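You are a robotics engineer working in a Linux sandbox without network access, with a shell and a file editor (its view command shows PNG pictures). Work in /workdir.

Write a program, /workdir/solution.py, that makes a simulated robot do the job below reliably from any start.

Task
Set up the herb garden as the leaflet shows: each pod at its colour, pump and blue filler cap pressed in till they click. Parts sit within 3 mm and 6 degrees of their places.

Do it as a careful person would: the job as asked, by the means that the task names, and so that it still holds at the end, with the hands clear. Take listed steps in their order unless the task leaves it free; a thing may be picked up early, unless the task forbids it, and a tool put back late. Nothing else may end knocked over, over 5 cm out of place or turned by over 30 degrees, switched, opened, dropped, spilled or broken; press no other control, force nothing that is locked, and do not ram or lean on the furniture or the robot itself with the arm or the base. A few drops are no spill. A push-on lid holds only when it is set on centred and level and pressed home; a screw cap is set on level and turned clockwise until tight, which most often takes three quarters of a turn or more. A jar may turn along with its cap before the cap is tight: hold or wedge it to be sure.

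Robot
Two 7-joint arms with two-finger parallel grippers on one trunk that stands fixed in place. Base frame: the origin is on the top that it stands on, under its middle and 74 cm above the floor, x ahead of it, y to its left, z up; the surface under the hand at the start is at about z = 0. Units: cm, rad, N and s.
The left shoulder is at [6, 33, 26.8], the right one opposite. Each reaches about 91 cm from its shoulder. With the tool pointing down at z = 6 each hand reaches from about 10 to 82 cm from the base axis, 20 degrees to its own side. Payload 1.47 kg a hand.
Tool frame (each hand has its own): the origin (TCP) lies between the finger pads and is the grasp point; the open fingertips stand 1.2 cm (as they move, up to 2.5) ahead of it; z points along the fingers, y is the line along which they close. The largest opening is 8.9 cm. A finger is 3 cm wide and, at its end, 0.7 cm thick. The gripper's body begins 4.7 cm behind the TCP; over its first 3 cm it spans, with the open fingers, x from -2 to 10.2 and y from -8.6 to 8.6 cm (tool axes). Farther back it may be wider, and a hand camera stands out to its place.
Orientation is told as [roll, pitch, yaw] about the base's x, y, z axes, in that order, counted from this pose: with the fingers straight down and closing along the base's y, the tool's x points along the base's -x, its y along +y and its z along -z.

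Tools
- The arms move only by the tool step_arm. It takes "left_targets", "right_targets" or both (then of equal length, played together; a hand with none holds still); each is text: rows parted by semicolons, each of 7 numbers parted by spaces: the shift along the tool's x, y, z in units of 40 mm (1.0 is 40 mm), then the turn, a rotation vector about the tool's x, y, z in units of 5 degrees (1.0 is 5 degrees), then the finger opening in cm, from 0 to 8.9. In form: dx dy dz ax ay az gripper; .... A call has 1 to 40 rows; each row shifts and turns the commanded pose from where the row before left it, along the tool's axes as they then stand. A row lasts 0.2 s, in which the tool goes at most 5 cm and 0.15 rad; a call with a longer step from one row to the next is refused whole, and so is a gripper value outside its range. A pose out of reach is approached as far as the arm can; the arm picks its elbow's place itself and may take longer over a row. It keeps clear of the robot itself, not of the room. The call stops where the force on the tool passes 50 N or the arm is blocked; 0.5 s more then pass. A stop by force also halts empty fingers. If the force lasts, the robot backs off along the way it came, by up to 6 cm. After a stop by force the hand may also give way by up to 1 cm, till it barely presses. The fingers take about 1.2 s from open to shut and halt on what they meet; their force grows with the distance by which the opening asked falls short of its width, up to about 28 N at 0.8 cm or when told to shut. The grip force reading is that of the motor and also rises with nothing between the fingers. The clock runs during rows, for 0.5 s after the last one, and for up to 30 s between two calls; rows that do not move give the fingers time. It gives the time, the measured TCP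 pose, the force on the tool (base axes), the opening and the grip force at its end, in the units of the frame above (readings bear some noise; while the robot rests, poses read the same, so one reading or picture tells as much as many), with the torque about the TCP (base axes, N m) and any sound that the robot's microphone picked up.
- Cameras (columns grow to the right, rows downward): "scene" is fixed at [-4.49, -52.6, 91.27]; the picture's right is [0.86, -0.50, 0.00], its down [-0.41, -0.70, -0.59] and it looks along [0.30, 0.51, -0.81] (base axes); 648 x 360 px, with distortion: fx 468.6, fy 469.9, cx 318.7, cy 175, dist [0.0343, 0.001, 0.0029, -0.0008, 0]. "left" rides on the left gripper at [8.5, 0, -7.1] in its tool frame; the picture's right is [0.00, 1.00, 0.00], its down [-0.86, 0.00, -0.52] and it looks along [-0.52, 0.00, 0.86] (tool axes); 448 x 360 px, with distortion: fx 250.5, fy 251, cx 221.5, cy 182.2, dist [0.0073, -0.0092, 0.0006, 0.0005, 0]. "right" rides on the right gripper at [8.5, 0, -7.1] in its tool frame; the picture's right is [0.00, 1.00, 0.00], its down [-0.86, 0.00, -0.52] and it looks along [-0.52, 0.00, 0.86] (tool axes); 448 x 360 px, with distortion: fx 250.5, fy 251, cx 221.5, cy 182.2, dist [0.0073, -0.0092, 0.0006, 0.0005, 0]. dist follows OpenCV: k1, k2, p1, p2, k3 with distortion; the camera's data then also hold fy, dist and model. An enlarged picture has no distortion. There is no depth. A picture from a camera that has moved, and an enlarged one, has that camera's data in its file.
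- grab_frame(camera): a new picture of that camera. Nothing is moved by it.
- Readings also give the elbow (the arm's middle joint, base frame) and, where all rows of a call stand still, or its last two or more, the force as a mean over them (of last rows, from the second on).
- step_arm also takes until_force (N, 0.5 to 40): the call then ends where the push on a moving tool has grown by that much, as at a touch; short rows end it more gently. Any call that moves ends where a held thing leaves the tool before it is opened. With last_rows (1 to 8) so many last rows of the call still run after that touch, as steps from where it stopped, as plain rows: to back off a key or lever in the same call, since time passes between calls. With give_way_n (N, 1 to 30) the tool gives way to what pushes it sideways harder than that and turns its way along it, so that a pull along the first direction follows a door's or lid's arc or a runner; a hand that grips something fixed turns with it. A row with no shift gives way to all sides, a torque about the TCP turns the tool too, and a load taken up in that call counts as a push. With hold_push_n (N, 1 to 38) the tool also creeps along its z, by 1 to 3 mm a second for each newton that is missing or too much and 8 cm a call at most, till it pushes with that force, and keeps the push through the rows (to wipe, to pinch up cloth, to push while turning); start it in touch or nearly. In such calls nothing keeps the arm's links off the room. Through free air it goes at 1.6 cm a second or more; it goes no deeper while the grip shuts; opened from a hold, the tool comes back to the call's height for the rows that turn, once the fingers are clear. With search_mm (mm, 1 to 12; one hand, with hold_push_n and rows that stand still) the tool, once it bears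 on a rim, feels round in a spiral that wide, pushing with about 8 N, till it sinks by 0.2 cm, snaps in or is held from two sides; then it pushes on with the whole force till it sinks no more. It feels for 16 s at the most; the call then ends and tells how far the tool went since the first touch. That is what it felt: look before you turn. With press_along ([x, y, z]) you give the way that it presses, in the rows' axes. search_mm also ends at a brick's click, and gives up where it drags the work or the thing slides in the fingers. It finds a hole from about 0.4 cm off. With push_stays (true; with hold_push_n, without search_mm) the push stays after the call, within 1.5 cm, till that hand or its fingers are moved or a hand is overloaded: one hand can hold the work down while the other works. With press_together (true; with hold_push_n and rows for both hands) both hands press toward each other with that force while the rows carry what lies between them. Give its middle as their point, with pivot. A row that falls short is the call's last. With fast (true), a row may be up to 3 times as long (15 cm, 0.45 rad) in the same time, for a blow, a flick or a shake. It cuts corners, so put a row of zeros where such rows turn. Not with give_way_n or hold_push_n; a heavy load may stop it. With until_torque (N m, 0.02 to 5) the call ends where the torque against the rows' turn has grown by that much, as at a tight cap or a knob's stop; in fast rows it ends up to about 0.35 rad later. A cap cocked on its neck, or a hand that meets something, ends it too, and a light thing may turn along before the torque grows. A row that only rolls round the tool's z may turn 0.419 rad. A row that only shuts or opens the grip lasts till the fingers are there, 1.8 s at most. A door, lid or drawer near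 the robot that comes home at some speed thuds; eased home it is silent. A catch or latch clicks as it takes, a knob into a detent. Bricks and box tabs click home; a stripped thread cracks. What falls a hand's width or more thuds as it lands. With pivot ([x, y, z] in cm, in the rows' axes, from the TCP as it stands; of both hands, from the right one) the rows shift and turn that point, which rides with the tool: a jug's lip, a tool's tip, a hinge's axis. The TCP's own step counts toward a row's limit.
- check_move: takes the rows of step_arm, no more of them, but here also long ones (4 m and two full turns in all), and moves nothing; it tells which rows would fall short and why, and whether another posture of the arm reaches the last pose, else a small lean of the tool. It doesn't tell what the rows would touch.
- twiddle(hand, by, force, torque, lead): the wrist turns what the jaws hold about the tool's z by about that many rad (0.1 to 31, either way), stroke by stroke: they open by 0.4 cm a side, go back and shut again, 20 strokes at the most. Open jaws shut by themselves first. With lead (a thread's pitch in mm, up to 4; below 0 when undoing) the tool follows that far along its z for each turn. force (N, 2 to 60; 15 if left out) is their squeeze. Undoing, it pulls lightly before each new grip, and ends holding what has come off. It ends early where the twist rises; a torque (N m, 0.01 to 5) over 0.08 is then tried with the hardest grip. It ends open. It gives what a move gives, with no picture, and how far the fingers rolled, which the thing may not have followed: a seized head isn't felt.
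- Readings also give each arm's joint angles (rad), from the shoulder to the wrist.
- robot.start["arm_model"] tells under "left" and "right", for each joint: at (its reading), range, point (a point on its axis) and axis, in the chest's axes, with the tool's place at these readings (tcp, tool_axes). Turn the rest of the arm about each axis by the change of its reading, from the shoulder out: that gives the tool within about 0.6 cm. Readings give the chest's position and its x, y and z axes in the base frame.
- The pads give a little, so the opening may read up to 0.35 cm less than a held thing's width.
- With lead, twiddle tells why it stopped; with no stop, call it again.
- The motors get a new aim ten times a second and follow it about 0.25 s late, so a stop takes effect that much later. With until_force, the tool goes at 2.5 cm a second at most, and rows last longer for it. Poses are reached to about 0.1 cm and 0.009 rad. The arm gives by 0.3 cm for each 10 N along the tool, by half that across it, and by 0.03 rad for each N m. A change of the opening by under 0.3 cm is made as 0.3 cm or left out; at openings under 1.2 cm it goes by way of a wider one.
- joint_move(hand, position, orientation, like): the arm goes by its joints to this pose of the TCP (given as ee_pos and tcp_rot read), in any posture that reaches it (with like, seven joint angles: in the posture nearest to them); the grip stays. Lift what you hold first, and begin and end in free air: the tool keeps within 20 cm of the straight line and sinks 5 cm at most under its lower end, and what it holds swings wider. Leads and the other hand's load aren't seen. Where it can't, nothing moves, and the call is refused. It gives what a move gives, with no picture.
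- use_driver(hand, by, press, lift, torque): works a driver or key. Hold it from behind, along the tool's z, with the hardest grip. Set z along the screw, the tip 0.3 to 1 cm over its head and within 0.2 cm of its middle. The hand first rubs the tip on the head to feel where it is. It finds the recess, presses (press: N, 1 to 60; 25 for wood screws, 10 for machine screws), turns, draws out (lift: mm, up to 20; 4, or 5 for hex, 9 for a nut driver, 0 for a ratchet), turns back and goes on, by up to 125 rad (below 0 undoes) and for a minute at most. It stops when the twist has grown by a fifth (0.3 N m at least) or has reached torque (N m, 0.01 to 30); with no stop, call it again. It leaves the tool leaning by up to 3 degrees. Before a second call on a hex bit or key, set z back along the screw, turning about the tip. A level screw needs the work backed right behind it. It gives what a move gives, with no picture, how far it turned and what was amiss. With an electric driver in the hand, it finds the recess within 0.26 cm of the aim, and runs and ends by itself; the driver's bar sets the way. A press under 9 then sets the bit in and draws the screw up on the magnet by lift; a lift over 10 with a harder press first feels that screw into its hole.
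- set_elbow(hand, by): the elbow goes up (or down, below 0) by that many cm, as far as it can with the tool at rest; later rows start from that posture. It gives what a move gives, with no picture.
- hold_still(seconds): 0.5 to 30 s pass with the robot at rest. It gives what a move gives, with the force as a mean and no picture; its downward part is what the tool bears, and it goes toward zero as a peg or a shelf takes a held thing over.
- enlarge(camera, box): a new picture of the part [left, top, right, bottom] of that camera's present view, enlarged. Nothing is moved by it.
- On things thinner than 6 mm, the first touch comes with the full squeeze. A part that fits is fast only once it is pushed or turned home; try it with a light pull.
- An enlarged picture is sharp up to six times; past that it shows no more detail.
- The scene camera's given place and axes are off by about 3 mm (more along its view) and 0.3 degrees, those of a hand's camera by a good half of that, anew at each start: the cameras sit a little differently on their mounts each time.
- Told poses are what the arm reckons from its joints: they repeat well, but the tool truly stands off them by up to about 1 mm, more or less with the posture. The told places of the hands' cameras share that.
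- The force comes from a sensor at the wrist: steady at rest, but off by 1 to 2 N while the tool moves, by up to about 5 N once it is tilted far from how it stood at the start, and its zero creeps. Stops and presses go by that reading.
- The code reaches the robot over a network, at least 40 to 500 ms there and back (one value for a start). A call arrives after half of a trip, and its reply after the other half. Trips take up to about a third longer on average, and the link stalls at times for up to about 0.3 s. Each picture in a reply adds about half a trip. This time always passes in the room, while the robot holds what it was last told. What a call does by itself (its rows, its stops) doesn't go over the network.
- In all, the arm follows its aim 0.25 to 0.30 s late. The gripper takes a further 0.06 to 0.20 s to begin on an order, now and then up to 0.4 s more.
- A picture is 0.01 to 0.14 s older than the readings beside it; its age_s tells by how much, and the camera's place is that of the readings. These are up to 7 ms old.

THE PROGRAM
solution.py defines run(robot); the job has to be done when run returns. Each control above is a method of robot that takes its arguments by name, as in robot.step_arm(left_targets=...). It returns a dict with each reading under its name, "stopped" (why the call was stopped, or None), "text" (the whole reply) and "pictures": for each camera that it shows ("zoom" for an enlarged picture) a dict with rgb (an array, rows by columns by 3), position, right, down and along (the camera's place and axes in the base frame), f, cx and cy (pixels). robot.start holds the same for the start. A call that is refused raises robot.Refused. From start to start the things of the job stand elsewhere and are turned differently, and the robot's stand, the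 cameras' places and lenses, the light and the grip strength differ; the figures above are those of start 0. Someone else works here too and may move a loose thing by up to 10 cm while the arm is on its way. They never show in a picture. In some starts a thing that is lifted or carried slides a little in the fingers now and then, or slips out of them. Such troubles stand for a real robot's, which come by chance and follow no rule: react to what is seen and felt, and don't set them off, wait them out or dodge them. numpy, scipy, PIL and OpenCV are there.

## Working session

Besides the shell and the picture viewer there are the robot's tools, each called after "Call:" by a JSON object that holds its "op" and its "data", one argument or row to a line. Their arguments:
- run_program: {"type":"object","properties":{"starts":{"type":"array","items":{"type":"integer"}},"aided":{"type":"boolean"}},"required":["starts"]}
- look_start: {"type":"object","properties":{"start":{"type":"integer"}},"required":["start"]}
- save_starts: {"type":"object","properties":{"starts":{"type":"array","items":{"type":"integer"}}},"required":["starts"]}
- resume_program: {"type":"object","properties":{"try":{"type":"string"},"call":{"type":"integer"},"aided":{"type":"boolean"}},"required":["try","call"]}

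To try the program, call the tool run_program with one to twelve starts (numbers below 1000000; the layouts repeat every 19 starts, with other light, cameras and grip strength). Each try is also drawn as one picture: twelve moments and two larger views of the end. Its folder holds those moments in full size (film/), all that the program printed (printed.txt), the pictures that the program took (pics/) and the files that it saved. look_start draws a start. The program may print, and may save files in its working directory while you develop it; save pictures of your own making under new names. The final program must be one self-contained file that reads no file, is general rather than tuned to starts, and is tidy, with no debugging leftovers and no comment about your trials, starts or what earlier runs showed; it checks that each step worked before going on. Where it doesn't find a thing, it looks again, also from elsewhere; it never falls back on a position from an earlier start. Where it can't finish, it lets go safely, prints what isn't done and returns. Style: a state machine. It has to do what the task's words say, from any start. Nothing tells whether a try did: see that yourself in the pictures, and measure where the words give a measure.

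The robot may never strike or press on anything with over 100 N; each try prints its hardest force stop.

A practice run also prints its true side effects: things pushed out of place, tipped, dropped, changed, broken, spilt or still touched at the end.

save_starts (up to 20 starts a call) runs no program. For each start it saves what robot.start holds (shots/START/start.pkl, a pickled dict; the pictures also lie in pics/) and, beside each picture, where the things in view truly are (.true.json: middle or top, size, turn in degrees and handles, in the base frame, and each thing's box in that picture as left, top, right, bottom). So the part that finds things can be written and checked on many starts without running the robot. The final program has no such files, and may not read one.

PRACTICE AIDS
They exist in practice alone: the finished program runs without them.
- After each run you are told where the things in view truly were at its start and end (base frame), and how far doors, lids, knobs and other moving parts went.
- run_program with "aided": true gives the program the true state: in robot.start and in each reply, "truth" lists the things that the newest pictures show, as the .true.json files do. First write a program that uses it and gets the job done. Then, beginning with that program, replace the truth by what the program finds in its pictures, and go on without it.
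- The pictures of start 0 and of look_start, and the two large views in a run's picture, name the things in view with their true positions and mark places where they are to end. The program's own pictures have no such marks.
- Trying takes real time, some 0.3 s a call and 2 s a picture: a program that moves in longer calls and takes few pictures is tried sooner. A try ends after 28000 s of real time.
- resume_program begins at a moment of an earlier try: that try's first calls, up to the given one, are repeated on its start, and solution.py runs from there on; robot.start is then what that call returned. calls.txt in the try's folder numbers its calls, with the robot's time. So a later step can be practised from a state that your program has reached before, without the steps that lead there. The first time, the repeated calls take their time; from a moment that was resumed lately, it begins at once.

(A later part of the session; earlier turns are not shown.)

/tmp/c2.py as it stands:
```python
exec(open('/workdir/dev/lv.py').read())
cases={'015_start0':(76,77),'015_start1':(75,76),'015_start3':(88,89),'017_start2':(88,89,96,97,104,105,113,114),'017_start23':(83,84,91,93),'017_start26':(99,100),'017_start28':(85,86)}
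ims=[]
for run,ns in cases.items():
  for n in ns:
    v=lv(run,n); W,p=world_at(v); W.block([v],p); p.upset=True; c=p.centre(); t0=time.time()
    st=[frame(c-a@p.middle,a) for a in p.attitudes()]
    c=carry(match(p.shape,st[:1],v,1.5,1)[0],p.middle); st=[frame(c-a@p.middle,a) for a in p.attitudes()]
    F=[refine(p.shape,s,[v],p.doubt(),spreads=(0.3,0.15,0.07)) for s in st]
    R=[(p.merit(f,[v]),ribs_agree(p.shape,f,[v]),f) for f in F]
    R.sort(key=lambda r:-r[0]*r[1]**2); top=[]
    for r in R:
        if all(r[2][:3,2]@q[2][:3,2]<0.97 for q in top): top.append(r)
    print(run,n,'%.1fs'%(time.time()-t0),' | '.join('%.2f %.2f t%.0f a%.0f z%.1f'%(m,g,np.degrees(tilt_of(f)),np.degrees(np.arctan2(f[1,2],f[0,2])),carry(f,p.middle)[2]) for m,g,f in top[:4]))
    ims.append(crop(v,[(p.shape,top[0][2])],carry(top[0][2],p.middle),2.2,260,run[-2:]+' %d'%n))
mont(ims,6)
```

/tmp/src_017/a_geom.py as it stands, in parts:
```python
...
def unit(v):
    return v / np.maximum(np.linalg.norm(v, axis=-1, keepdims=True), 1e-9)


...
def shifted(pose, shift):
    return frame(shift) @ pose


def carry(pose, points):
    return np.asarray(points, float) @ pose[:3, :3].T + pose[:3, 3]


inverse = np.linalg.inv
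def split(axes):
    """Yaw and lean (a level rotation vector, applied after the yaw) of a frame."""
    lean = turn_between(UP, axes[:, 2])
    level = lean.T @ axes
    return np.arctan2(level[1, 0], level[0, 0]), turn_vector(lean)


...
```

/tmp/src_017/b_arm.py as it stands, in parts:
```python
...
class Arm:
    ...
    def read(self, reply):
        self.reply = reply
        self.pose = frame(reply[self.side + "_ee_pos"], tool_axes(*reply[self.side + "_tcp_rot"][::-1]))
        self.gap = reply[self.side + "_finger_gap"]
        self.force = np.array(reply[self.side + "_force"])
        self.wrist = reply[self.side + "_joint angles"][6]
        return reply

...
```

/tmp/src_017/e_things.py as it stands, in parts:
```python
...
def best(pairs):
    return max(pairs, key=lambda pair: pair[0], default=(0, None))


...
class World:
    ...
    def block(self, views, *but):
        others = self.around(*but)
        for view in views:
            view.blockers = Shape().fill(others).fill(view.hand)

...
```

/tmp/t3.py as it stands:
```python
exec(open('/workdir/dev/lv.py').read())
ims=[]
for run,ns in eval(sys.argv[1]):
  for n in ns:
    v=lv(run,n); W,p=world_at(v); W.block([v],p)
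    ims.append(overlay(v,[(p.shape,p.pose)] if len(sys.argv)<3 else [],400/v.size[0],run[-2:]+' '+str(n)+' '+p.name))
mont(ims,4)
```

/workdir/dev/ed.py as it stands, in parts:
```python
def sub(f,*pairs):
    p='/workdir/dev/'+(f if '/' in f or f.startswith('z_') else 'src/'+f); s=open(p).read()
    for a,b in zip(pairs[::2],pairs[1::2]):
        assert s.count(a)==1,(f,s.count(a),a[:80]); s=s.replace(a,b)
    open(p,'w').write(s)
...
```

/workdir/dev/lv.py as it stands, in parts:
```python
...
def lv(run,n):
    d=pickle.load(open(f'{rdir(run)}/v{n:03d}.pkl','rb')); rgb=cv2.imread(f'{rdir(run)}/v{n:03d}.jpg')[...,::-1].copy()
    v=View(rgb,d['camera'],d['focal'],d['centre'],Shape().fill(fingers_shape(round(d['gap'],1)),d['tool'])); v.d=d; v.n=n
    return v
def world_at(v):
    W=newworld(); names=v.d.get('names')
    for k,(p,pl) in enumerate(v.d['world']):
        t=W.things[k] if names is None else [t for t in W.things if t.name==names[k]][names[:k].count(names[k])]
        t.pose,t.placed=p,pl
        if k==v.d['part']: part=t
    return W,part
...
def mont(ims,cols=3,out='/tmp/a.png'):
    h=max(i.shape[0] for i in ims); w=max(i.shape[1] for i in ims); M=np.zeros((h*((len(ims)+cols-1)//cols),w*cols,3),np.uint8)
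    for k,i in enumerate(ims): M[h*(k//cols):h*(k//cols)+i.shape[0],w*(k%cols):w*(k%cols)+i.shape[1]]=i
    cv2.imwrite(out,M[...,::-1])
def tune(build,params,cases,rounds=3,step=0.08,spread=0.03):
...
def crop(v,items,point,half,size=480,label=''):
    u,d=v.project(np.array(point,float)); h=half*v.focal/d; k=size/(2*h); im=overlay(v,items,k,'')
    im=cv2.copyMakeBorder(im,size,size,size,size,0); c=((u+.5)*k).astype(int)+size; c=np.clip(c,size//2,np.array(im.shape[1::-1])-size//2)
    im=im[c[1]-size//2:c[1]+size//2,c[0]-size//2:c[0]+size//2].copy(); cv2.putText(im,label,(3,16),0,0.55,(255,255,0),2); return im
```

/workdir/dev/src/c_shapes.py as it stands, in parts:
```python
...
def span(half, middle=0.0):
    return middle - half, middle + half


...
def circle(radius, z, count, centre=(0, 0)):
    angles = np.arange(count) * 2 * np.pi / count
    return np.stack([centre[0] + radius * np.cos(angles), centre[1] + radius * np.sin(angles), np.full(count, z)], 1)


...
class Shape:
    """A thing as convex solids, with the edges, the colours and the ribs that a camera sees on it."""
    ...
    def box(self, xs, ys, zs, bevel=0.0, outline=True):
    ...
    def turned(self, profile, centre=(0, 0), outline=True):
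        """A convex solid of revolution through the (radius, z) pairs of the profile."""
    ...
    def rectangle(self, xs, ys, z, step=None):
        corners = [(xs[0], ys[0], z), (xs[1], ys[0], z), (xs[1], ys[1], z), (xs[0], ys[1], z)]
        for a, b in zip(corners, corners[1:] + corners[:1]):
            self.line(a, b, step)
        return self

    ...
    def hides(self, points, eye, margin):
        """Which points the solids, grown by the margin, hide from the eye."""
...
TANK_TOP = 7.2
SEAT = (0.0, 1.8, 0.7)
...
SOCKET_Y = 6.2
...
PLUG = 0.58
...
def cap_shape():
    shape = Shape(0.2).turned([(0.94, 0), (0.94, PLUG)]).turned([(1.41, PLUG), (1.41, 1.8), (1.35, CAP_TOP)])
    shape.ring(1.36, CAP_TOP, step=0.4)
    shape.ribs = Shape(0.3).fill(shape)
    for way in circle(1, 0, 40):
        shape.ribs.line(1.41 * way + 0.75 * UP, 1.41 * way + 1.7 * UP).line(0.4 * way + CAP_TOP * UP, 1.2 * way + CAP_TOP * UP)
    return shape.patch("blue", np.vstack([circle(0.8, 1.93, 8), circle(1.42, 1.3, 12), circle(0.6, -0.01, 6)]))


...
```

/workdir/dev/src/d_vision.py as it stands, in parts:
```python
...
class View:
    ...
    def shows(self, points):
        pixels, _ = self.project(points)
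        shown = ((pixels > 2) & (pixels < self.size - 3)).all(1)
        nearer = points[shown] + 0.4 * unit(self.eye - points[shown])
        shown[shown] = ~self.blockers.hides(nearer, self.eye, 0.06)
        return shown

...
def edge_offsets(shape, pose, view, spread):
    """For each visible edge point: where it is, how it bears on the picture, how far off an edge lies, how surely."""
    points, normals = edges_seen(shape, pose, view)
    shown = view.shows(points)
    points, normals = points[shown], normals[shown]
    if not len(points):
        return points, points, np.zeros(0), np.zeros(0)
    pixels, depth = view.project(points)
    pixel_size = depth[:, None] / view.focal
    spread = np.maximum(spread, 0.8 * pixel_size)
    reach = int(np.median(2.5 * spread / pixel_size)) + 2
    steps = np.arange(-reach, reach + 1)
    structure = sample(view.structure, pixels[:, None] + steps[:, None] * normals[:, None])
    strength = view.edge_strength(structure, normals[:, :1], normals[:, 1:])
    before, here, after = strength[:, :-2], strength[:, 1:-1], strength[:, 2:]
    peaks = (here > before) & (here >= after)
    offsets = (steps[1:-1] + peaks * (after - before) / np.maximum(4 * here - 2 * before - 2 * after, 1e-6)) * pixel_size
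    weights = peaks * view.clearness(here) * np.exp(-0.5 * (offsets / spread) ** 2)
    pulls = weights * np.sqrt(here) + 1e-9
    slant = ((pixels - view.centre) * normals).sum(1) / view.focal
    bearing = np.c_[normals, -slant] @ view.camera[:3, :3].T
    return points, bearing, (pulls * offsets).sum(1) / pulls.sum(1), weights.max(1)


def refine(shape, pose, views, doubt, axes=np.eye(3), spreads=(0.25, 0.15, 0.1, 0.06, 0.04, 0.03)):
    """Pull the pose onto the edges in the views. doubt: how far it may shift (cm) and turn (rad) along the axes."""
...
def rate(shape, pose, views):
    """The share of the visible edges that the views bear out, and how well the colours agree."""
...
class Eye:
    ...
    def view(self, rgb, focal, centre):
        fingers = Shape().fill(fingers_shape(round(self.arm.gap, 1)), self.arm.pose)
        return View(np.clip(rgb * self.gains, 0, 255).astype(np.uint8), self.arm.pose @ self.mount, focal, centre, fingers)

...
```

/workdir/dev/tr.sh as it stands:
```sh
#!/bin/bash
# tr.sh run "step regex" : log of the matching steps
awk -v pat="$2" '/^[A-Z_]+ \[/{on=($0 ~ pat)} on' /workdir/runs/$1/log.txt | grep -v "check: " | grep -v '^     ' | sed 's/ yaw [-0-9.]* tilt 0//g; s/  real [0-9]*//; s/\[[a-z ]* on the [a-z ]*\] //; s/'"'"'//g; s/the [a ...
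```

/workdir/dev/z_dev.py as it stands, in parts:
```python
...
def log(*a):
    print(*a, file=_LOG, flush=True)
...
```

View /tmp/a.png

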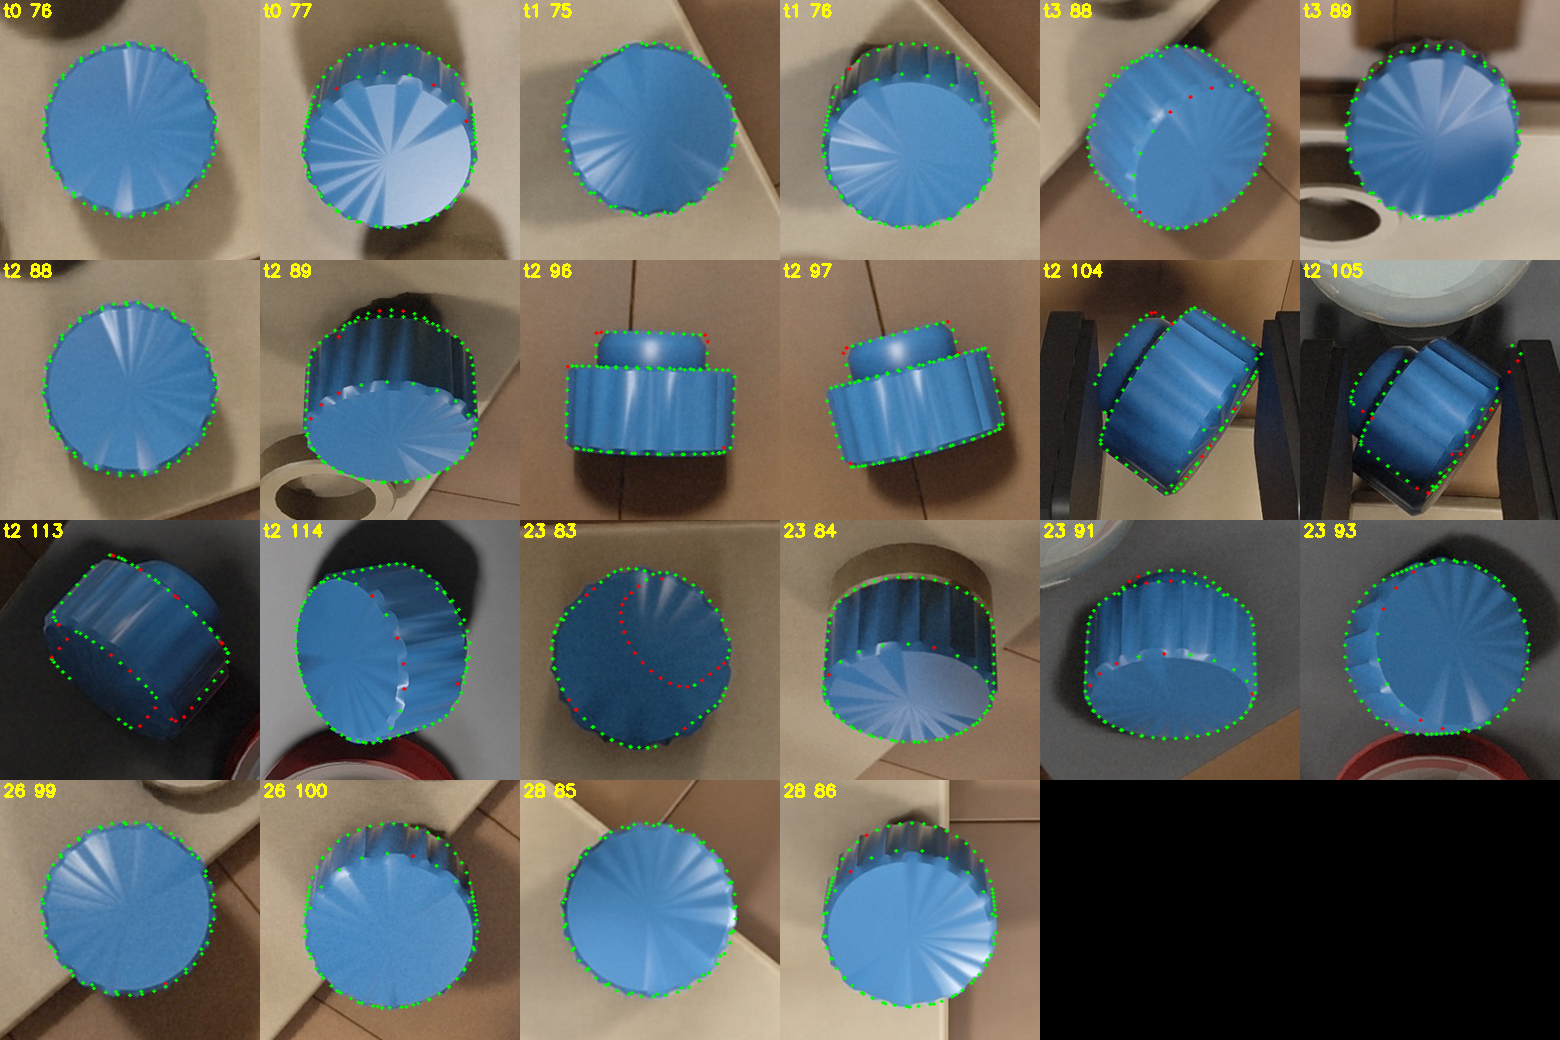

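```bash
cd /workdir/dev; python - <<'E'
exec(open('ed.py').read())
sub('c_shapes.py',
'turned([(0.94, 0), (0.94, PLUG)])','turned([(0.76, 0), (0.92, 0.2), (0.92, PLUG)])')
sub('d_vision.py','''        shown = view.shows(points)
        if shown.any():
            (xx''','''        local, eye = carry(inverse(pose), points), carry(inverse(pose), view.eye)
        shown = view.shows(points) & ~shape.hides(local + unit(eye - local), eye, 0.5)
        if shown.any():
            (xx''')
E
OMP_NUM_THREADS=1 python /tmp/c2.py | cut -c1-120; grep -h "in hand" /workdir/runs/017_start2[368]/log.txt | tail -0; for r in 017_start23 017_start26 017_start28; do ./tr.sh $r "post on" | grep -E "in hand|TROUBLE" | head -8; done;  ./tr.sh 017_start2 "pump on" | grep -E "in hand|TROUBLE|adjust|tank"
```

```text
015_start0 76 0.2s 0.75 0.71 t1 a-124 z1.9 | 0.72 0.65 t35 a-93 z1.1 | 0.71 0.63 t39 a19 z1.1 | 0.68 0.63 t36 a52 z1.1
015_start0 77 0.2s 0.76 0.80 t6 a-89 z1.8 | 0.57 0.67 t25 a-91 z2.3 | 0.46 0.74 t167 a77 z2.5 | 0.58 0.63 t120 a-0 z2.4
015_start1 75 0.2s 0.69 0.73 t2 a22 z1.9 | 0.71 0.62 t40 a78 z1.1 | 0.70 0.60 t42 a138 z1.2 | 0.56 0.67 t124 a76 z1.9
015_start1 76 0.2s 0.76 0.70 t5 a-15 z1.7 | 0.50 0.68 t120 a90 z1.9 | 0.61 0.61 t24 a-25 z2.2 | 0.57 0.62 t25 a66 z1.0
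015_start3 88 0.2s 0.84 0.69 t48 a-86 z1.5 | 0.63 0.67 t125 a89 z1.9 | 0.77 0.49 t43 a176 z1.3 | 0.76 0.48 t41 a3 z1.2
015_start3 89 0.2s 0.74 0.73 t56 a-90 z1.3 | 0.71 0.72 t48 a-59 z1.0 | 0.65 0.62 t86 a59 z1.3 | 0.73 0.57 t11 a-87 z1.0
017_start2 88 0.2s 0.76 0.72 t2 a175 z2.0 | 0.68 0.65 t40 a49 z1.2 | 0.72 0.61 t42 a-72 z1.3 | 0.67 0.60 t41 a-113 z1.2
017_start2 89 0.2s 0.81 0.76 t2 a15 z1.7 | 0.63 0.75 t169 a-171 z1.9 | 0.69 0.54 t59 a-21 z1.4 | 0.63 0.53 t57 a8 z1.9
017_start2 96 0.2s 0.84 0.88 t91 a-92 z1.7 | 0.64 0.86 t89 a88 z1.5 | 0.45 0.57 t25 a-94 z1.7 | 0.40 0.53 t105 a10 z2.2
017_start2 97 0.2s 0.83 0.87 t89 a-92 z1.9 | 0.61 0.88 t90 a88 z1.8 | 0.34 0.58 t86 a7 z2.5 | 0.27 0.65 t89 a-117 z2.5
017_start2 104 0.2s 0.69 0.81 t60 a-18 z14.2 | 0.56 0.75 t107 a152 z14.2 | 0.48 0.76 t153 a-67 z13.8 | 0.50 0.68 t100 a1
017_start2 105 0.2s 0.52 0.83 t58 a-18 z10.8 | 0.55 0.80 t100 a139 z10.6 | 0.58 0.72 t164 a-178 z10.8 | 0.52 0.67 t65 a8
017_start2 113 0.2s 0.51 0.80 t99 a-175 z8.0 | 0.52 0.66 t60 a1 z8.2 | 0.35 0.73 t103 a168 z8.7 | 0.35 0.70 t88 a12 z8.8
017_start2 114 0.2s 0.88 0.70 t47 a6 z8.6 | 0.58 0.65 t119 a169 z8.7 | 0.61 0.61 t31 a-39 z8.4 | 0.68 0.55 t33 a-80 z8.8
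017_start23 83 0.2s 0.50 0.82 t166 a-79 z1.7 | 0.75 0.55 t3 a-120 z1.8 | 0.58 0.62 t125 a104 z1.8 | 0.66 0.58 t37 a78 z1
017_start23 84 0.2s 0.83 0.72 t3 a87 z1.8 | 0.65 0.70 t171 a-144 z2.2 | 0.66 0.59 t58 a10 z1.6 | 0.49 0.67 t109 a-177 z1
017_start23 91 0.2s 0.81 0.72 t40 a-36 z8.8 | 0.66 0.61 t28 a-171 z8.1 | 0.66 0.55 t35 a95 z7.9 | 0.64 0.50 t104 a-43 z8
017_start23 93 0.2s 0.84 0.68 t40 a-40 z8.6 | 0.68 0.61 t35 a-75 z8.5 | 0.72 0.59 t33 a2 z9.3 | 0.64 0.59 t65 a-25 z8.6
017_start26 99 0.2s 0.72 0.70 t4 a89 z1.9 | 0.60 0.69 t126 a82 z1.8 | 0.73 0.60 t43 a143 z1.2 | 0.68 0.62 t43 a72 z1.2
017_start26 100 0.2s 0.77 0.72 t5 a28 z1.8 | 0.44 0.83 t169 a-155 z2.4 | 0.55 0.58 t29 a21 z2.1 | 0.59 0.55 t40 a116 z1.
017_start28 85 0.2s 0.73 0.78 t2 a11 z1.9 | 0.71 0.67 t39 a-127 z1.1 | 0.71 0.66 t38 a-88 z1.1 | 0.75 0.62 t37 a109 z1.1
017_start28 86 0.2s 0.72 0.75 t7 a16 z1.8 | 0.59 0.64 t30 a15 z2.0 | 0.58 0.63 t27 a-114 z1.3 | 0.56 0.64 t120 a-101 z2.
 in hand v97 False merit 0.15 [0. 0. 0.] [0. 0. 0.]
 in hand v98 True merit 0.29 [ 1.47 0.05 -0.06] [-0.8 7.2 -1. ]
 !! TROUBLE Trouble it does not go in
 in hand v100 True merit 0.19 [-0.42 -0.03 0.02] [ 0.2 -1.5 0.1]
 in hand v101 True merit 0.39 [0.59 0.06 0.27] [-0.3 4.7 -0.2]
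 !! TROUBLE Trouble it does not go in
 in hand v103 True merit 0.18 [-0.34 0.02 -0.06] [-0.2 -1.2 -0.8]
 in hand v104 True merit 0.49 [0.06 0.01 0.55] [0.6 3.2 1.4]
 in hand v108 True merit 0.31 [ 0.06 0.08 -0.04] [-0.6 0.5 0.4]
 in hand v109 True merit 0.42 [ 1.36 0.05 -0.03] [-0.7 6.1 -1.1]
 !! TROUBLE Trouble it does not go in
 in hand v111 True merit 0.18 [-0.46 -0.22 -0.1 ] [ 1.5 -2.2 -0.7]
 in hand v112 True merit 0.41 [0.63 0.01 0.68] [0.3 6. 1.5]
 !! TROUBLE Trouble it does not go in
 in hand v114 False merit 0.15 [0. 0. 0.] [0. 0. 0.]
 in hand v115 True merit 0.35 [-0.3 -0.11 -0.08] [ 1. -0.5 0.2]
 in hand v94 True merit 0.47 [ 0.05 0.1 -0.01] [-0.8 -0.1 0.2]
 in hand v95 True merit 0.41 [-0.4 -0.01 0.73] [ 0. -1.7 -0.5]
 search v3 tank 0.68
 in hand v6 True merit 0.41 [0.01 0.01 0.09] [ 1.8 -1.7 0.1]
 in hand v9 False merit 0.13 [0. 0. 0.] [0. 0. 0.]
 follow v12 tank True merit 0.41 [ 0.12 -0.07 0. ] [-0. 0. 0.]
 in hand v13 True merit 0.46 [-0.05 -0.01 0. ] [ 0.1 -0.4 -0.1]
 tank [27.33 7.24 -0. ] y-171.7 t0.1 TRUE d[ 0. -0.15 0. ] | part 
 in hand v14 True merit 0.44 [0.19 0.02 0.19] [0.1 0.8 0.1]
 adjust v14 tank rate 0.81 [ 0.01 -0. 0. ] [ 0. 0. -0.] TRUE d[ 0.01 -0.15 0. ]
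 tank [27.34 7.23 -0. ] y-171.7 t0.1 TRUE d[ 0.01 -0.15 0. ] | part 
 !! TROUBLE Trouble it does not go in
 in hand v15 True merit 0.60 [-0.14 -0.02 0.07] [ 0.1 -0.7 0. ]
 follow v18 tank True merit 0.55 [-0.15 0.19 0. ] [ 0. -0. 0.]
 in hand v19 True merit 0.49 [-0.04 -0. 0.04] [ 0.2 -0.5 0.1]
 tank [27.18 7.43 -0. ] y-171.7 t0.1 TRUE d[-0.14 0.14 0. ] | part 
 in hand v20 True merit 0.28 [ 0.02 -0. 0. ] [0. 0.2 0.1]
 adjust v20 tank rate 0.85 [-0.03 -0.24 0. ] [0. 0. 0.] TRUE d[-0.17 -0.1 0. ]
 tank [27.15 7.18 -0. ] y-171.7 t0.1 TRUE d[-0.17 -0.1 0. ] | part 
 adjust v21 tank rate 0.87 [-0.12 0.12 0. ] [ 0. -0. -0.] TRUE d[-0.22 0.23 0. ]
```

```bash
cd /workdir/dev; export OMP_NUM_THREADS=1; sed -i 's/400\/v.size/500\/v.size/; s/mont(ims,4)/mont(ims,3)/' /tmp/t3.py; python /tmp/t3.py "[('017_start23',(97,98)),('017_start28',(94,95)),('017_start2',(13,14))]"
```

```text
(no output)
```

View /tmp/a.png

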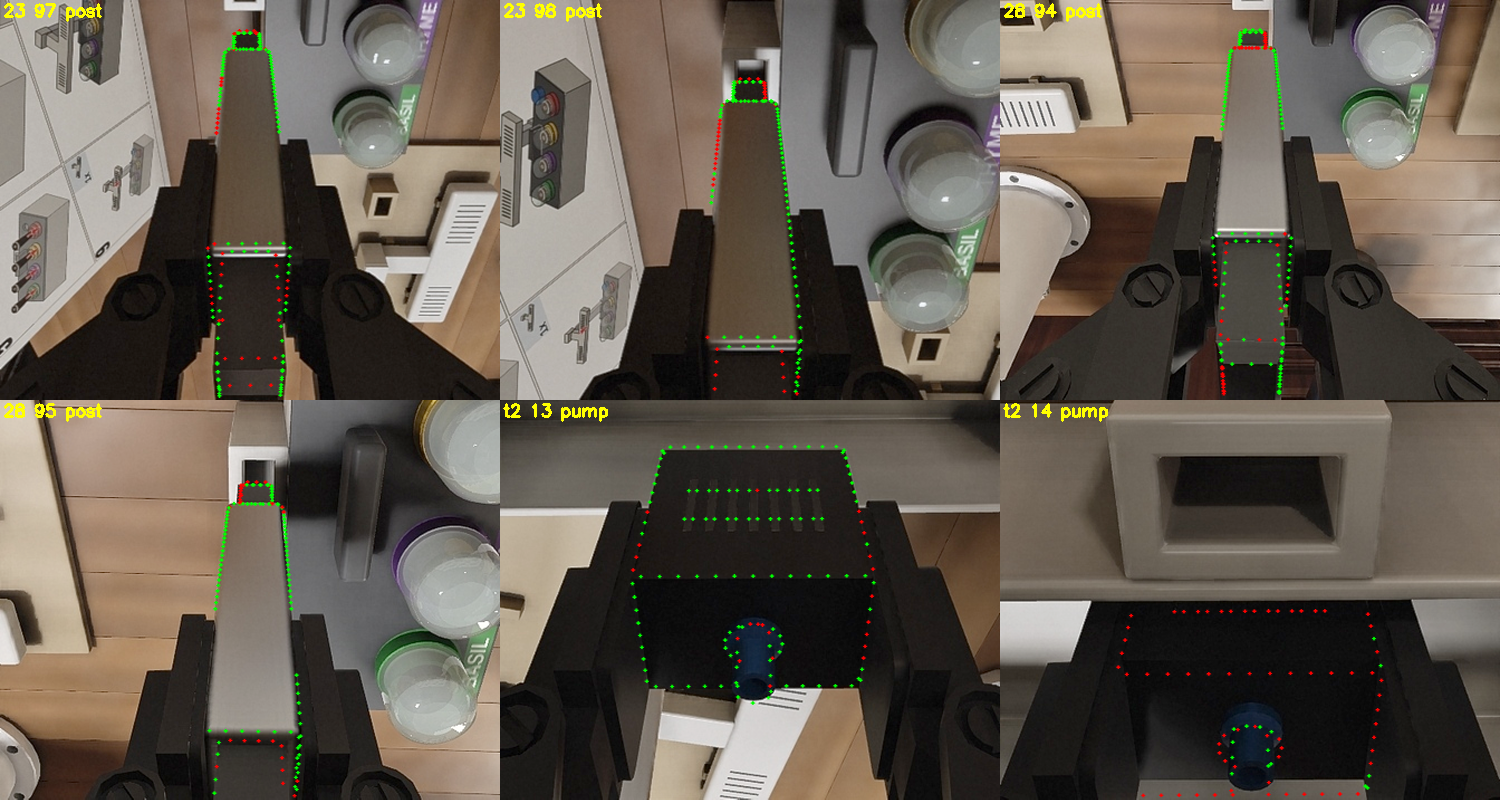

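```bash
cd /workdir/dev; ./tr.sh 017_start2 "pump on" | grep -A9 "^INSERT"; for r in 015_start0 015_start1 015_start3 017_start23 017_start26 017_start28 017_start2; do echo == $r; awk '/^[A-Z_]+ \[/{h=$0} /search_mm/{print substr(h,8,28), $0}' /workdir/runs/$r/log.txt | sed "s/'//g; s/the [a-z]* tool went since the first touch/went/; s/  */ /g; s/{hold_push_n: 10, search_mm: [0-9.]*}//" | cut -c1-170 | head -7; done
```

```text
INSERT left call 76
 #78 t142 {until_force: 5.0} [27.63 5.56 5.66] F[0.1 0.4 0.8] gap 4.02 STOP | touch {}
 #79 t150 {hold_push_n: 10, search_mm: 4.0} [27.5 5.41 5.67] F[0. 0.9 0.6] gap 4.02 STOP | it sank and bears again, or is held from two sides; the comm {went: [-0.17, -0.
 #80 t152 {hold_push_n: 2} [27.52 5.39 5.66] F[-0.5 1.6 2.9] gap 4.02 | 
 !! TROUBLE Trouble it does not go in
RECOVER left call 80
 #81 t154 {} [27.54 5.43 9.55] F[-0.2 0. -1. ] gap 4.02 | 
SET_ASIDE left call 81
 #83 t157 {} [22.04 -3.88 9.74] F[ 0. 0.6 -0.8] gap 4.02 | 
 in hand v15 True merit 0.60 [-0.14 -0.02 0.07] [ 0.1 -0.7 0. ]
--
INSERT right call 108
 #112 t204 {until_force: 5.0} [27.44 5.36 6.16] F[ 0.1 -0.1 0.1] gap 4.02 STOP | touch {}
 #113 t208 {hold_push_n: 10, search_mm: 4.0} [27.47 5.55 5.38] F[-0.2 -0.7 1.4] gap 4.02 STOP | it sank and bears again, or is held from two sides; the comm {went: [-0.01
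 #114 t210 {hold_push_n: 2} [27.49 5.59 5.39] F[-0.1 -0.1 0.4] gap 4.02 | 
 #115 t212 {hold_push_n: 16} [27.52 5.64 5.39] F[-3.4 -6. 14.4] gap 4.02 | 
 #116 t214 {hold_push_n: 28} [27.5 5.62 5.26] F[ -6.8 -12.5 28.2] gap 4.02 | {heard: snap}
 #117 t217 {hold_push_n: 2} [27.49 5.62 5.27] F[0.1 0.2 0.1] gap 4.02 | 
 let go: errors [0.01 0.06 0. ] F [0.1 0.2 0.1]
 #118 t218 {} [27.47 5.59 5.23] F[ 0.4 -0.4 -0.3] gap 5.62 | 
 #119 t220 {} [27.5 5.6 12.18] F[ 0.1 -0.4 -0.2] gap 5.62 | 
== 015_start0
== 015_start1
[pump on the tank] left call #45 t91  [25.4 16.13 5.12] F[-0.5 0.3 1.6] gap 4.0 STOP | it sank and bears again, or is held from two sides; the comm {went: [-0.26, 0.28, -
[deck on the tank] left call #69 t146  [25.2 16.91 10.6 ] F[-0.3 -0.2 -0.2] gap 1.2 STOP | it sank and bears again, or is held from two sides; the comm {went: [-0.03, 0.4
== 015_start3
[deck on the tank] left call #141 t249  [33.41 3.17 10.42] F[-6.7 2.8 5.3] gap 1.2 | {went: [0.02, 0.33, -0.44]}
[cap on the deck] right call #472 t800  [26.08 -1.78 10.58] F[-0.2 0.7 0.5] gap 2.73 STOP | it sank and bears again, or is held from two sides; the comm {went: [-0.09, -0
[hood on the post] left call #528 t920  [35.42 -0.22 23.46] F[0.4 1.2 7.7] gap 2.2 | {went: [0.05, -0.05, 0.0]}
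[hood on the post] left call #538 t947  [35.41 -0.21 23.47] F[-0.3 0.7 6.9] gap 2.2 | {went: [0.07, -0.03, 0.0]}
[hood on the post] left call #548 t974  [35.2 -0.19 23.44] F[0.2 1.2 7.8] gap 2.2 | {went: [-0.09, -0.05, 0.0]}
[hood on the post] left call #578 t1032  [35.08 -0.37 21.14] F[0.1 0.6 0.5] gap 2.2 STOP | it sank and bears again, or is held from two sides; the comm {went: [0.34, 0.24
== 017_start23
[cap on the deck] right call #413 t669  [37.39 -8.01 11.03] F[ 1.7 -1.9 5.7] gap 2.76 | {went: [-0.02, -0.02, -0.33]}
[post on the tank] left call #477 t780  [39.77 1.84 18.1 ] F[-1.3 -2.4 9.6] gap 1.79 | {went: [-0.08, 0.59, 0.03]}
[post on the tank] left call #494 t814  [40.17 1.15 17.95] F[-2.7 2.2 8.5] gap 1.79 | {went: [0.47, 0.36, -0.02]}
[post on the tank] left call #511 t849  [39.95 -0.23 17.72] F[-1.3 -0.3 8.1] gap 1.79 | {went: [0.08, -0.32, -0.08]}
== 017_start26
[pump on the tank] right cal #82 t165  [37.25 -5.11 5.41] F[-0.1 -0.2 0.9] gap 4.0 STOP | it sank and bears again, or is held from two sides; the comm {went: [-0.36, -0.0
[post on the tank] left call #550 t942  [32.54 -3.97 18.21] F[-0.2 -2.6 9.9] gap 1.8 | {went: [-0.33, 0.47, -0.06]}
[post on the tank] left call #566 t975  [33.16 -4.74 18.09] F[-2.9 -0.5 9.4] gap 1.8 | {went: [0.33, 0.43, 0.04]}
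[post on the tank] left call #581 t1007  [33.35 -4.94 18. ] F[-3.2 -0.8 7.9] gap 1.8 | {went: [0.48, 0.41, 0.03]}
== 017_start28
[dome on the green pod] righ #319 t517  [27.18 5.01 11.4 ] F[0.1 0.9 1.6] gap 3.87 STOP | it sank and bears again, or is held from two sides; the comm {went: [-0.35, 0.01
[post on the tank] left call #455 t759  [34.28 13.41 15.94] F[-0.4 0.4 0.8] gap 1.8 STOP | it sank and bears again, or is held from two sides; the comm {went: [-0.16, 0.0
[hood on the post] left call #480 t805  [34.17 13.27 21.18] F[-0.1 0.4 1. ] gap 2.19 STOP | it sank and bears again, or is held from two sides; the comm {went: [-0.1, -0.
== 017_start2
[pump on the tank] left call #79 t150  [27.5 5.41 5.67] F[0. 0.9 0.6] gap 4.02 STOP | it sank and bears again, or is held from two sides; the comm {went: [-0.17, -0.11, 0
[pump on the tank] right cal #113 t208  [27.47 5.55 5.38] F[-0.2 -0.7 1.4] gap 4.02 STOP | it sank and bears again, or is held from two sides; the comm {went: [-0.01, 0.1
[cap on the deck] right call #463 t764  [18.82 1.81 11.43] F[ 0.3 -1.2 1.4] gap 2.77 STOP | it sank and bears again, or is held from two sides; the comm {went: [-0.23, -0
[cap on the deck] right call #522 t854  [19.01 3.58 10.84] F[-0.5 -1.3 0.6] gap 2.81 STOP | it sank and bears again, or is held from two sides; the comm {went: [0.3, -0.1
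[post on the tank] left call #601 t962  [27.92 1.03 15.83] F[0. 0.9 0.8] gap 1.79 STOP | it sank and bears again, or is held from two sides; the comm {went: [-0.34, 0.01,
```

```bash
cd /workdir/dev; for r in 017_start23 017_start26 017_start28 017_start2; do echo == $r; ./tr.sh $r "pump on|deck on|hood on" | grep -E "^ALIGN|adjust|in hand|let go|STOP" | tail -22 | cut -c1-130; done | head -90
```

```text
== 017_start23
 in hand v6 True merit 0.19 [ 0.1 -0.01 0.03] [-0.4 -0.3 -0.3]
 #34 t82 {until_force: 5.0} [17.97 6.38 4.1 ] F[-0.2 -1. -2.3] gap 4.0 STOP | touch {}
 let go: errors [18.36 -0.61 1.57] F [-0.2 -1. -2.3]
 in hand v14 True merit 0.32 [-0.12 -0.01 0.07] [ 0.2 -0.4 -0.2]
ALIGN left call 70
 in hand v15 True merit 0.37 [-0.04 0.01 0.05] [-0.1 0.1 -0.1]
 adjust v15 tank rate 0.82 [0.05 0.02 0. ] [ 0. -0. -0.] TRUE d[ 0.22 -0.05 0. ]
 #77 t140 {until_force: 5.0} [35.34 1.52 5.47] F[-1. 0.9 0.3] gap 4.0 STOP | touch {}
 let go: errors [0.02 0. 0. ] F [-3.6 1.1 0.8]
 adjust v16 tank rate 0.90 [ 0.14 -0.01 0. ] [-0. -0. -0.] TRUE d[ 0.1 -0.06 0. ]
 in hand v20 True merit 0.71 [-0.06 0.01 0.06] [0.3 0. 0. ]
ALIGN left call 99
 in hand v21 True merit 0.67 [ 0.03 0. -0.02] [0.3 0.3 0.1]
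 adjust v21 tank rate 0.90 [0.05 0.02 0. ] [-0. -0. -0.1] TRUE d[-0.09 -0.21 0. ]
 #104 t182 {until_force: 5.0} [35.88 1.28 10.76] F[ 0.2 1.1 -1.2] gap 1.2 STOP | touch {}
 let go: errors [0.04 0.14 0.01] F [ 0.2 1.1 -1.2]
 adjust v22 tank rate 0.91 [-0.03 -0.04 0. ] [ 0. 0. -0.1] TRUE d[-0.07 -0.22 0. ]
== 017_start26
 in hand v6 True merit 0.33 [-0.28 0.02 0.7 ] [-0.3 0.5 0.3]
 #37 t82 {until_force: 5.0} [22.07 0.31 4.01] F[-0.1 0.1 0.1] gap 4.0 STOP | touch {}
 let go: errors [15.94 -1.86 2.22] F [-0.1 0.1 0.1]
 in hand v9 True merit 0.69 [ 0.18 -0. 0.28] [ 0.3 2.1 -0. ]
 #56 t123 {until_force: 5.0} [16.71 -7.61 3.78] F[ 0.4 -1. -0.7] gap 4.0 STOP | touch {}
 let go: errors [21.13 -0.49 1.04] F [ 0.4 -1. -0.7]
 in hand v13 True merit 0.41 [-0.02 -0. 0.07] [ 0.1 -0.5 -0.2]
ALIGN right call 74
 in hand v14 True merit 0.30 [-0.01 -0.01 0.01] [ 0.2 0.1 -0. ]
 adjust v14 tank rate 0.68 [ 0.17 -0.01 0. ] [-0. 0. -0.] TRUE d[ 0.3 0.04 -0. ]
 #81 t159 {until_force: 5.0} [37.6 -5.06 6.2 ] F[ 0.2 -0.6 0.8] gap 4.0 STOP | touch {}
 #82 t165 {hold_push_n: 10, search_mm: 4.0} [37.25 -5.11 5.41] F[-0.1 -0.2 0.9] gap 4.0 STOP | it sank and bears again, or is held
 let go: errors [0.02 0.03 0.01] F [ 1.2 -0.2 0.1]
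 adjust v15 tank rate 0.71 [-0.05 0.07 0. ] [-0. 0. -0.] TRUE d[-0.05 0.1 -0. ]
 in hand v19 True merit 0.75 [0.13 0.01 0.46] [-0.3 -0.3 -0.2]
ALIGN left call 107
 in hand v20 True merit 0.72 [ 0.02 -0.02 -0.03] [-0.1 0.3 -0.2]
 adjust v20 tank rate 0.86 [-0.04 0.05 0. ] [ 0. -0. 0.1] TRUE d[ 0.07 -0.12 -0. ]
 #115 t226 {until_force: 5.0} [36.72 -4.96 11.04] F[ 0.1 -0.1 -0.8] gap 1.21 STOP | touch {}
 let go: errors [0.07 0.02 0.01] F [ 0.1 -0.1 -0.8]
 adjust v21 tank rate 0.87 [-0.01 0.06 0. ] [ 0. -0. -0.] TRUE d[ 0.06 -0.12 -0. ]
== 017_start28
 in hand v13 True merit 0.67 [-0.03 0. -0.01] [-0.1 -0.6 0.1]
ALIGN left call 72
 in hand v14 True merit 0.34 [ 0.01 -0. -0. ] [0.1 0.2 0.1]
 adjust v14 tank rate 0.55 [0.06 0.17 0. ] [ 0. 0. -0.] TRUE d[ 0.11 0.1 -0. ]
 #78 t160 {until_force: 5.0} [34.97 9.03 5.31] F[-0.6 -0.6 1.1] gap 3.99 STOP | touch {}
 let go: errors [0.02 0.01 0.01] F [-2.9 1.1 1.5]
 adjust v15 tank rate 0.64 [-0. 0.05 0. ] [ 0. -0. -0.] TRUE d[-0.01 0.07 -0. ]
 in hand v19 True merit 0.79 [ 0. 0.01 -0. ] [-0.2 -0.4 0. ]
ALIGN left call 102
 in hand v20 True merit 0.90 [ 0.03 0.01 -0.05] [ 0.4 -0. 0.1]
 adjust v20 tank rate 0.93 [0.03 0.02 0. ] [0. 0. 0.] TRUE d[ 0.13 -0.07 -0. ]
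 #106 t203 {until_force: 5.0} [34.92 9.68 10.51] F[-0.4 0.1 -0.1] gap 1.2 STOP | touch {}
 let go: errors [0.04 0.01 0. ] F [-0.4 0.1 -0.1]
 adjust v21 tank rate 0.95 [0.02 0. 0. ] [-0. 0. -0.] TRUE d[ 0.11 -0.03 -0. ]
 in hand v100 True merit 0.66 [-0.1 0. 0.09] [-0.4 -0.3 -0.7]
ALIGN left call 475
 in hand v101 True merit 0.27 [-0.11 0.01 0.05] [ 0. -3.7 -0.2]
 adjust v101 post rate 0.75 [ 0.07 -0.03 0. ] [0. 0. 0.] TRUE d[ 0.05 -0.06 -0. ]
 #479 t798 {until_force: 5.0} [34.26 13.39 22.41] F[-0.4 0.3 -1. ] gap 2.19 STOP | touch {}
 #480 t805 {hold_push_n: 10, search_mm: 8.0} [34.17 13.27 21.18] F[-0.1 0.4 1. ] gap 2.19 STOP | it sank and bears again, or is he
 let go: errors [ 0.53 -0.18 0.04] F [0. 0.4 0.9]
 adjust v102 deck rate 0.62 [0.64 0.12 0. ] [ 0. 0. -0.5] TRUE d[-0.03 -0.05 -0. ]
== 017_start2
 in hand v19 True merit 0.49 [-0.04 -0. 0.04] [ 0.2 -0.5 0.1]
ALIGN right call 104
 in hand v20 True merit 0.28 [ 0.02 -0. 0. ] [0. 0.2 0.1]
 adjust v20 tank rate 0.85 [-0.03 -0.24 0. ] [0. 0. 0.] TRUE d[-0.17 -0.1 0. ]
 #112 t204 {until_force: 5.0} [27.44 5.36 6.16] F[ 0.1 -0.1 0.1] gap 4.02 STOP | touch {}
 #113 t208 {hold_push_n: 10, search_mm: 4.0} [27.47 5.55 5.38] F[-0.2 -0.7 1.4] gap 4.02 STOP | it sank and bears again, or is hel
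 let go: errors [0.01 0.06 0. ] F [0.1 0.2 0.1]
 adjust v21 tank rate 0.87 [-0.12 0.12 0. ] [ 0. -0. -0.] TRUE d[-0.22 0.23 0. ]
 in hand v25 True merit 0.78 [-0.14 0. 0.68] [ 0.1 -5. 0. ]
ALIGN left call 137
 in hand v26 True merit 0.89 [ 0.04 0.01 -0.02] [0.3 0.7 0.1]
 adjust v26 tank rate 0.90 [-0.01 0.01 0. ] [-0. -0. -0.1] TRUE d[-0.23 0.01 0. ]
 #141 t259 {until_force: 5.0} [27.7 4.83 11.3 ] F[ 0.2 0.6 -0.6] gap 1.21 STOP | touch {}
 let go: errors [0.08 0.04 0.01] F [ 0.2 0.6 -0.6]
 adjust v27 tank rate 0.93 [0.05 0.04 0. ] [-0. 0. 0.] TRUE d[-0.2 0.01 0. ]
 in hand v124 True merit 0.75 [-0.06 -0.01 0.11] [ 0.6 -0. 0.7]
ALIGN left call 621
 in hand v125 True merit 0.27 [-0. -0.02 0.01] [0. 1. 0.]
 adjust v125 post rate 0.74 [ 0. -0.08 0. ] [ 0. 0. -0.] TRUE d[ 0.12 -0.09 0. ]
 #627 t998 {until_force: 5.0} [28.48 1.04 21.15] F[-0.1 0.4 0.1] gap 2.18 STOP | touch {stops so far: 1}
 let go: errors [ 0.06 -0.13 0. ] F [-0.1 0.4 0.1]
 adjust v126 deck rate 0.62 [-0.1 0.13 -0. ] [0. 0. 0.1] TRUE d[0.15 0.01 0. ]
```

```bash
cd /workdir/dev; export OMP_NUM_THREADS=1; cat > /tmp/t4.py <<'E'
exec(open('/workdir/dev/lv.py').read())
ims=[]
for run,ns in eval(sys.argv[1]):
  for n in ns:
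    v=lv(run,n); W,p=world_at(v); W.block([v],W.tank)
    T=refine(W.tank.shape,W.tank.pose,[v],(0.3,0.3,0.002,0.001,0.001,0.02))
    v.rgb=(255*(v.rgb/255.)**0.7).astype(np.uint8)
    ims.append(crop(v,[(W.tank.shape,T)],carry(T,SEAT),4.5,400,run[-2:]+' '+str(n)))
mont(ims,4)
E
python /tmp/t4.py "[('017_start23',(13,15,16)),('017_start26',(12,14,15)),('017_start28',(12,14,15)),('017_start2',(18,20,21))]"
```

```text
(no output)
```

View /tmp/a.png

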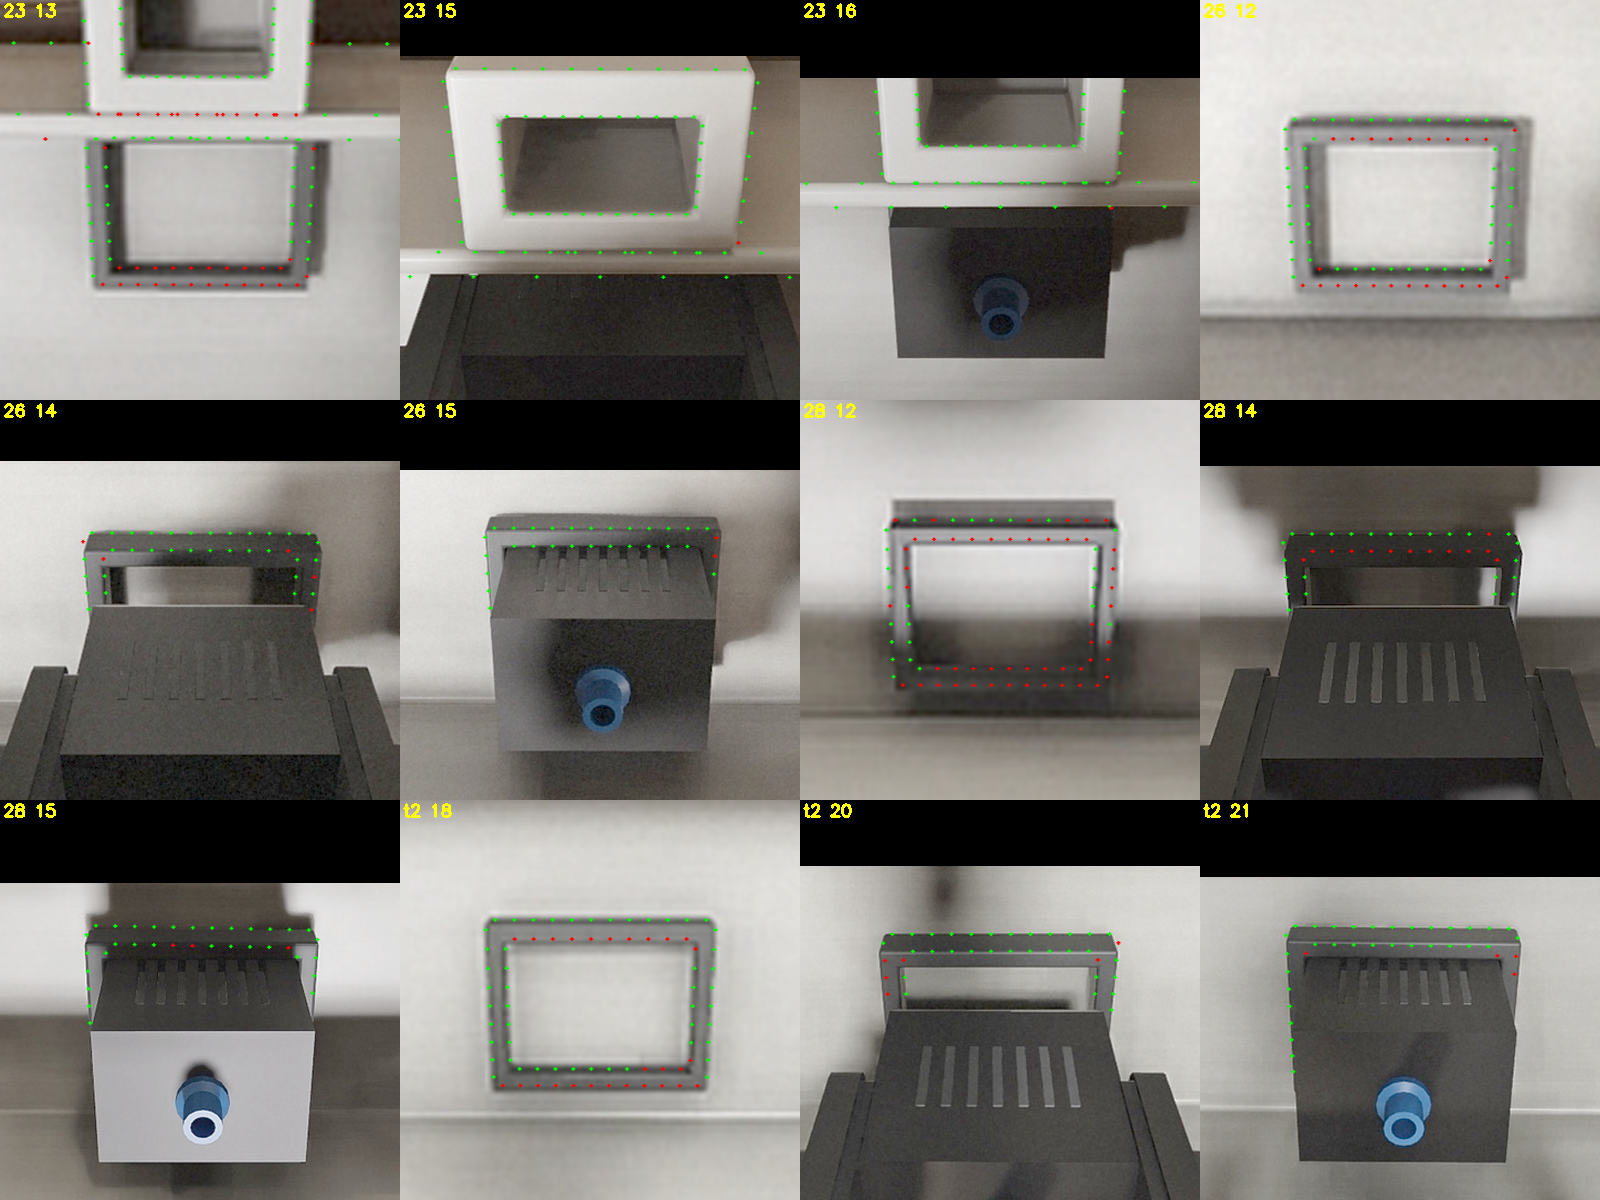

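```bash
cd /workdir/dev; export OMP_NUM_THREADS=1; cat > /tmp/t5.py <<'E'
exec(open('/workdir/dev/lv.py').read())
import re
def build(top=1.6,floor=0.4,ox=2.45,oy=1.85,ix=2.05,iy=1.45,sy=1.8):
    shape = Shape(0.8)
    for side in (-1, 1):
        shape.box(span(12), span(0.2, side * 4.8), (0, TANK_TOP), outline=False)
        shape.box(span(0.2, side * 11.8), span(5), (0, TANK_TOP), outline=False)
        shape.box(span(ox), sorted((sy+side*iy,sy+side*oy)), (floor, top), outline=False)
        shape.box(sorted((side*ix,side*ox)), span(oy,sy), (floor, top), outline=False)
    shape.box(span(12), span(5), (0, floor), outline=False)
    shape.box(span(1.7), span(1.2, SOCKET_Y), (0, TANK_TOP), outline=False)
    shape.hulls.append(Shape().box(span(12), span(5), (0, TANK_TOP), bevel=0.1).hulls[0])
    shape.rectangle(span(12), span(5), TANK_TOP).rectangle(span(11.62), span(4.62), TANK_TOP)
    shape.rectangle(span(1.7), span(1.2, SOCKET_Y), TANK_TOP, 0.3)
    shape.rectangle(span(1.14), span(0.64, SOCKET_Y), TANK_TOP, 0.2)
    for z in (floor,top): shape.rectangle(span(ox), span(oy, sy), z, 0.4).rectangle(span(ix), span(iy, sy), z, 0.4)
    return shape
cases=[]
for r in sorted(glob.glob('/workdir/runs/01[57]_*')):
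    s=open(r+'/log.txt').read(); s=s[:s.find('[deck on')]
    for n in re.findall(r'(?:follow|adjust) v(\d+) tank',s):
        v=lv(r.split('/')[-1],int(n)); W,p=world_at(v); W.block([v],W.tank)
        sh=build(); fits=[refine(sh,shifted(W.tank.pose,d),[v],(0.3,0.3,0.002,0.001,0.001,0.02)) for d in (0,*circle(.3,0,4))]
        cases.append((best((rate(sh,f,[v])[0],f) for f in fits)[1],[v],(0.3,0.3,0.002,0.001,0.001,0.02),np.eye(3)))
tune(build,dict(top=1.6,floor=0.4,ox=2.45,oy=1.85,ix=2.05,iy=1.45,sy=1.8),cases,3,0.08,0.04)
E
python /tmp/t5.py
```

```text
build 23 0.621->0.691 {'top': 1.38, 'floor': 0.52, 'ox': 2.47, 'oy': 1.87, 'ix': 2.07, 'iy': 1.51, 'sy': 1.82}
```

```bash
cd /workdir/dev; export OMP_NUM_THREADS=1; sed -i '$d' /tmp/t5.py; cat >> /tmp/t5.py <<'E'
for top in (1.3,1.4,1.5,1.6,1.7):
    row=[]
    for floor in (0.3,0.4,0.5,0.6,0.7,0.8):
        sh=build(top,floor,2.47,1.87,2.07,1.47,1.8); tot=[]
        for p0,views,doubt,axes in cases:
            tot.append(max(edge_offsets(sh,refine(sh,shifted(p0,d),views,doubt,axes,(0.15,0.08,0.04)),views[0],0.04)[3].mean() for d in (0,*circle(.2,0,3))))
        row.append(np.mean(tot))
    print(top,np.array(row).round(3)*100,flush=True)
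E
python /tmp/t5.py
```

```text
1.3 [66.5 68.1 68.9 67.5 64.9 63.3]
1.4 [65.6 66.3 68.2 68.8 67.6 64.5]
1.5 [62.8 64.4 65.6 67.  67.6 66.2]
1.6 [60.  61.5 63.5 64.5 65.3 65.8]
1.7 [58.6 58.8 60.3 61.8 62.5 63.6]
```

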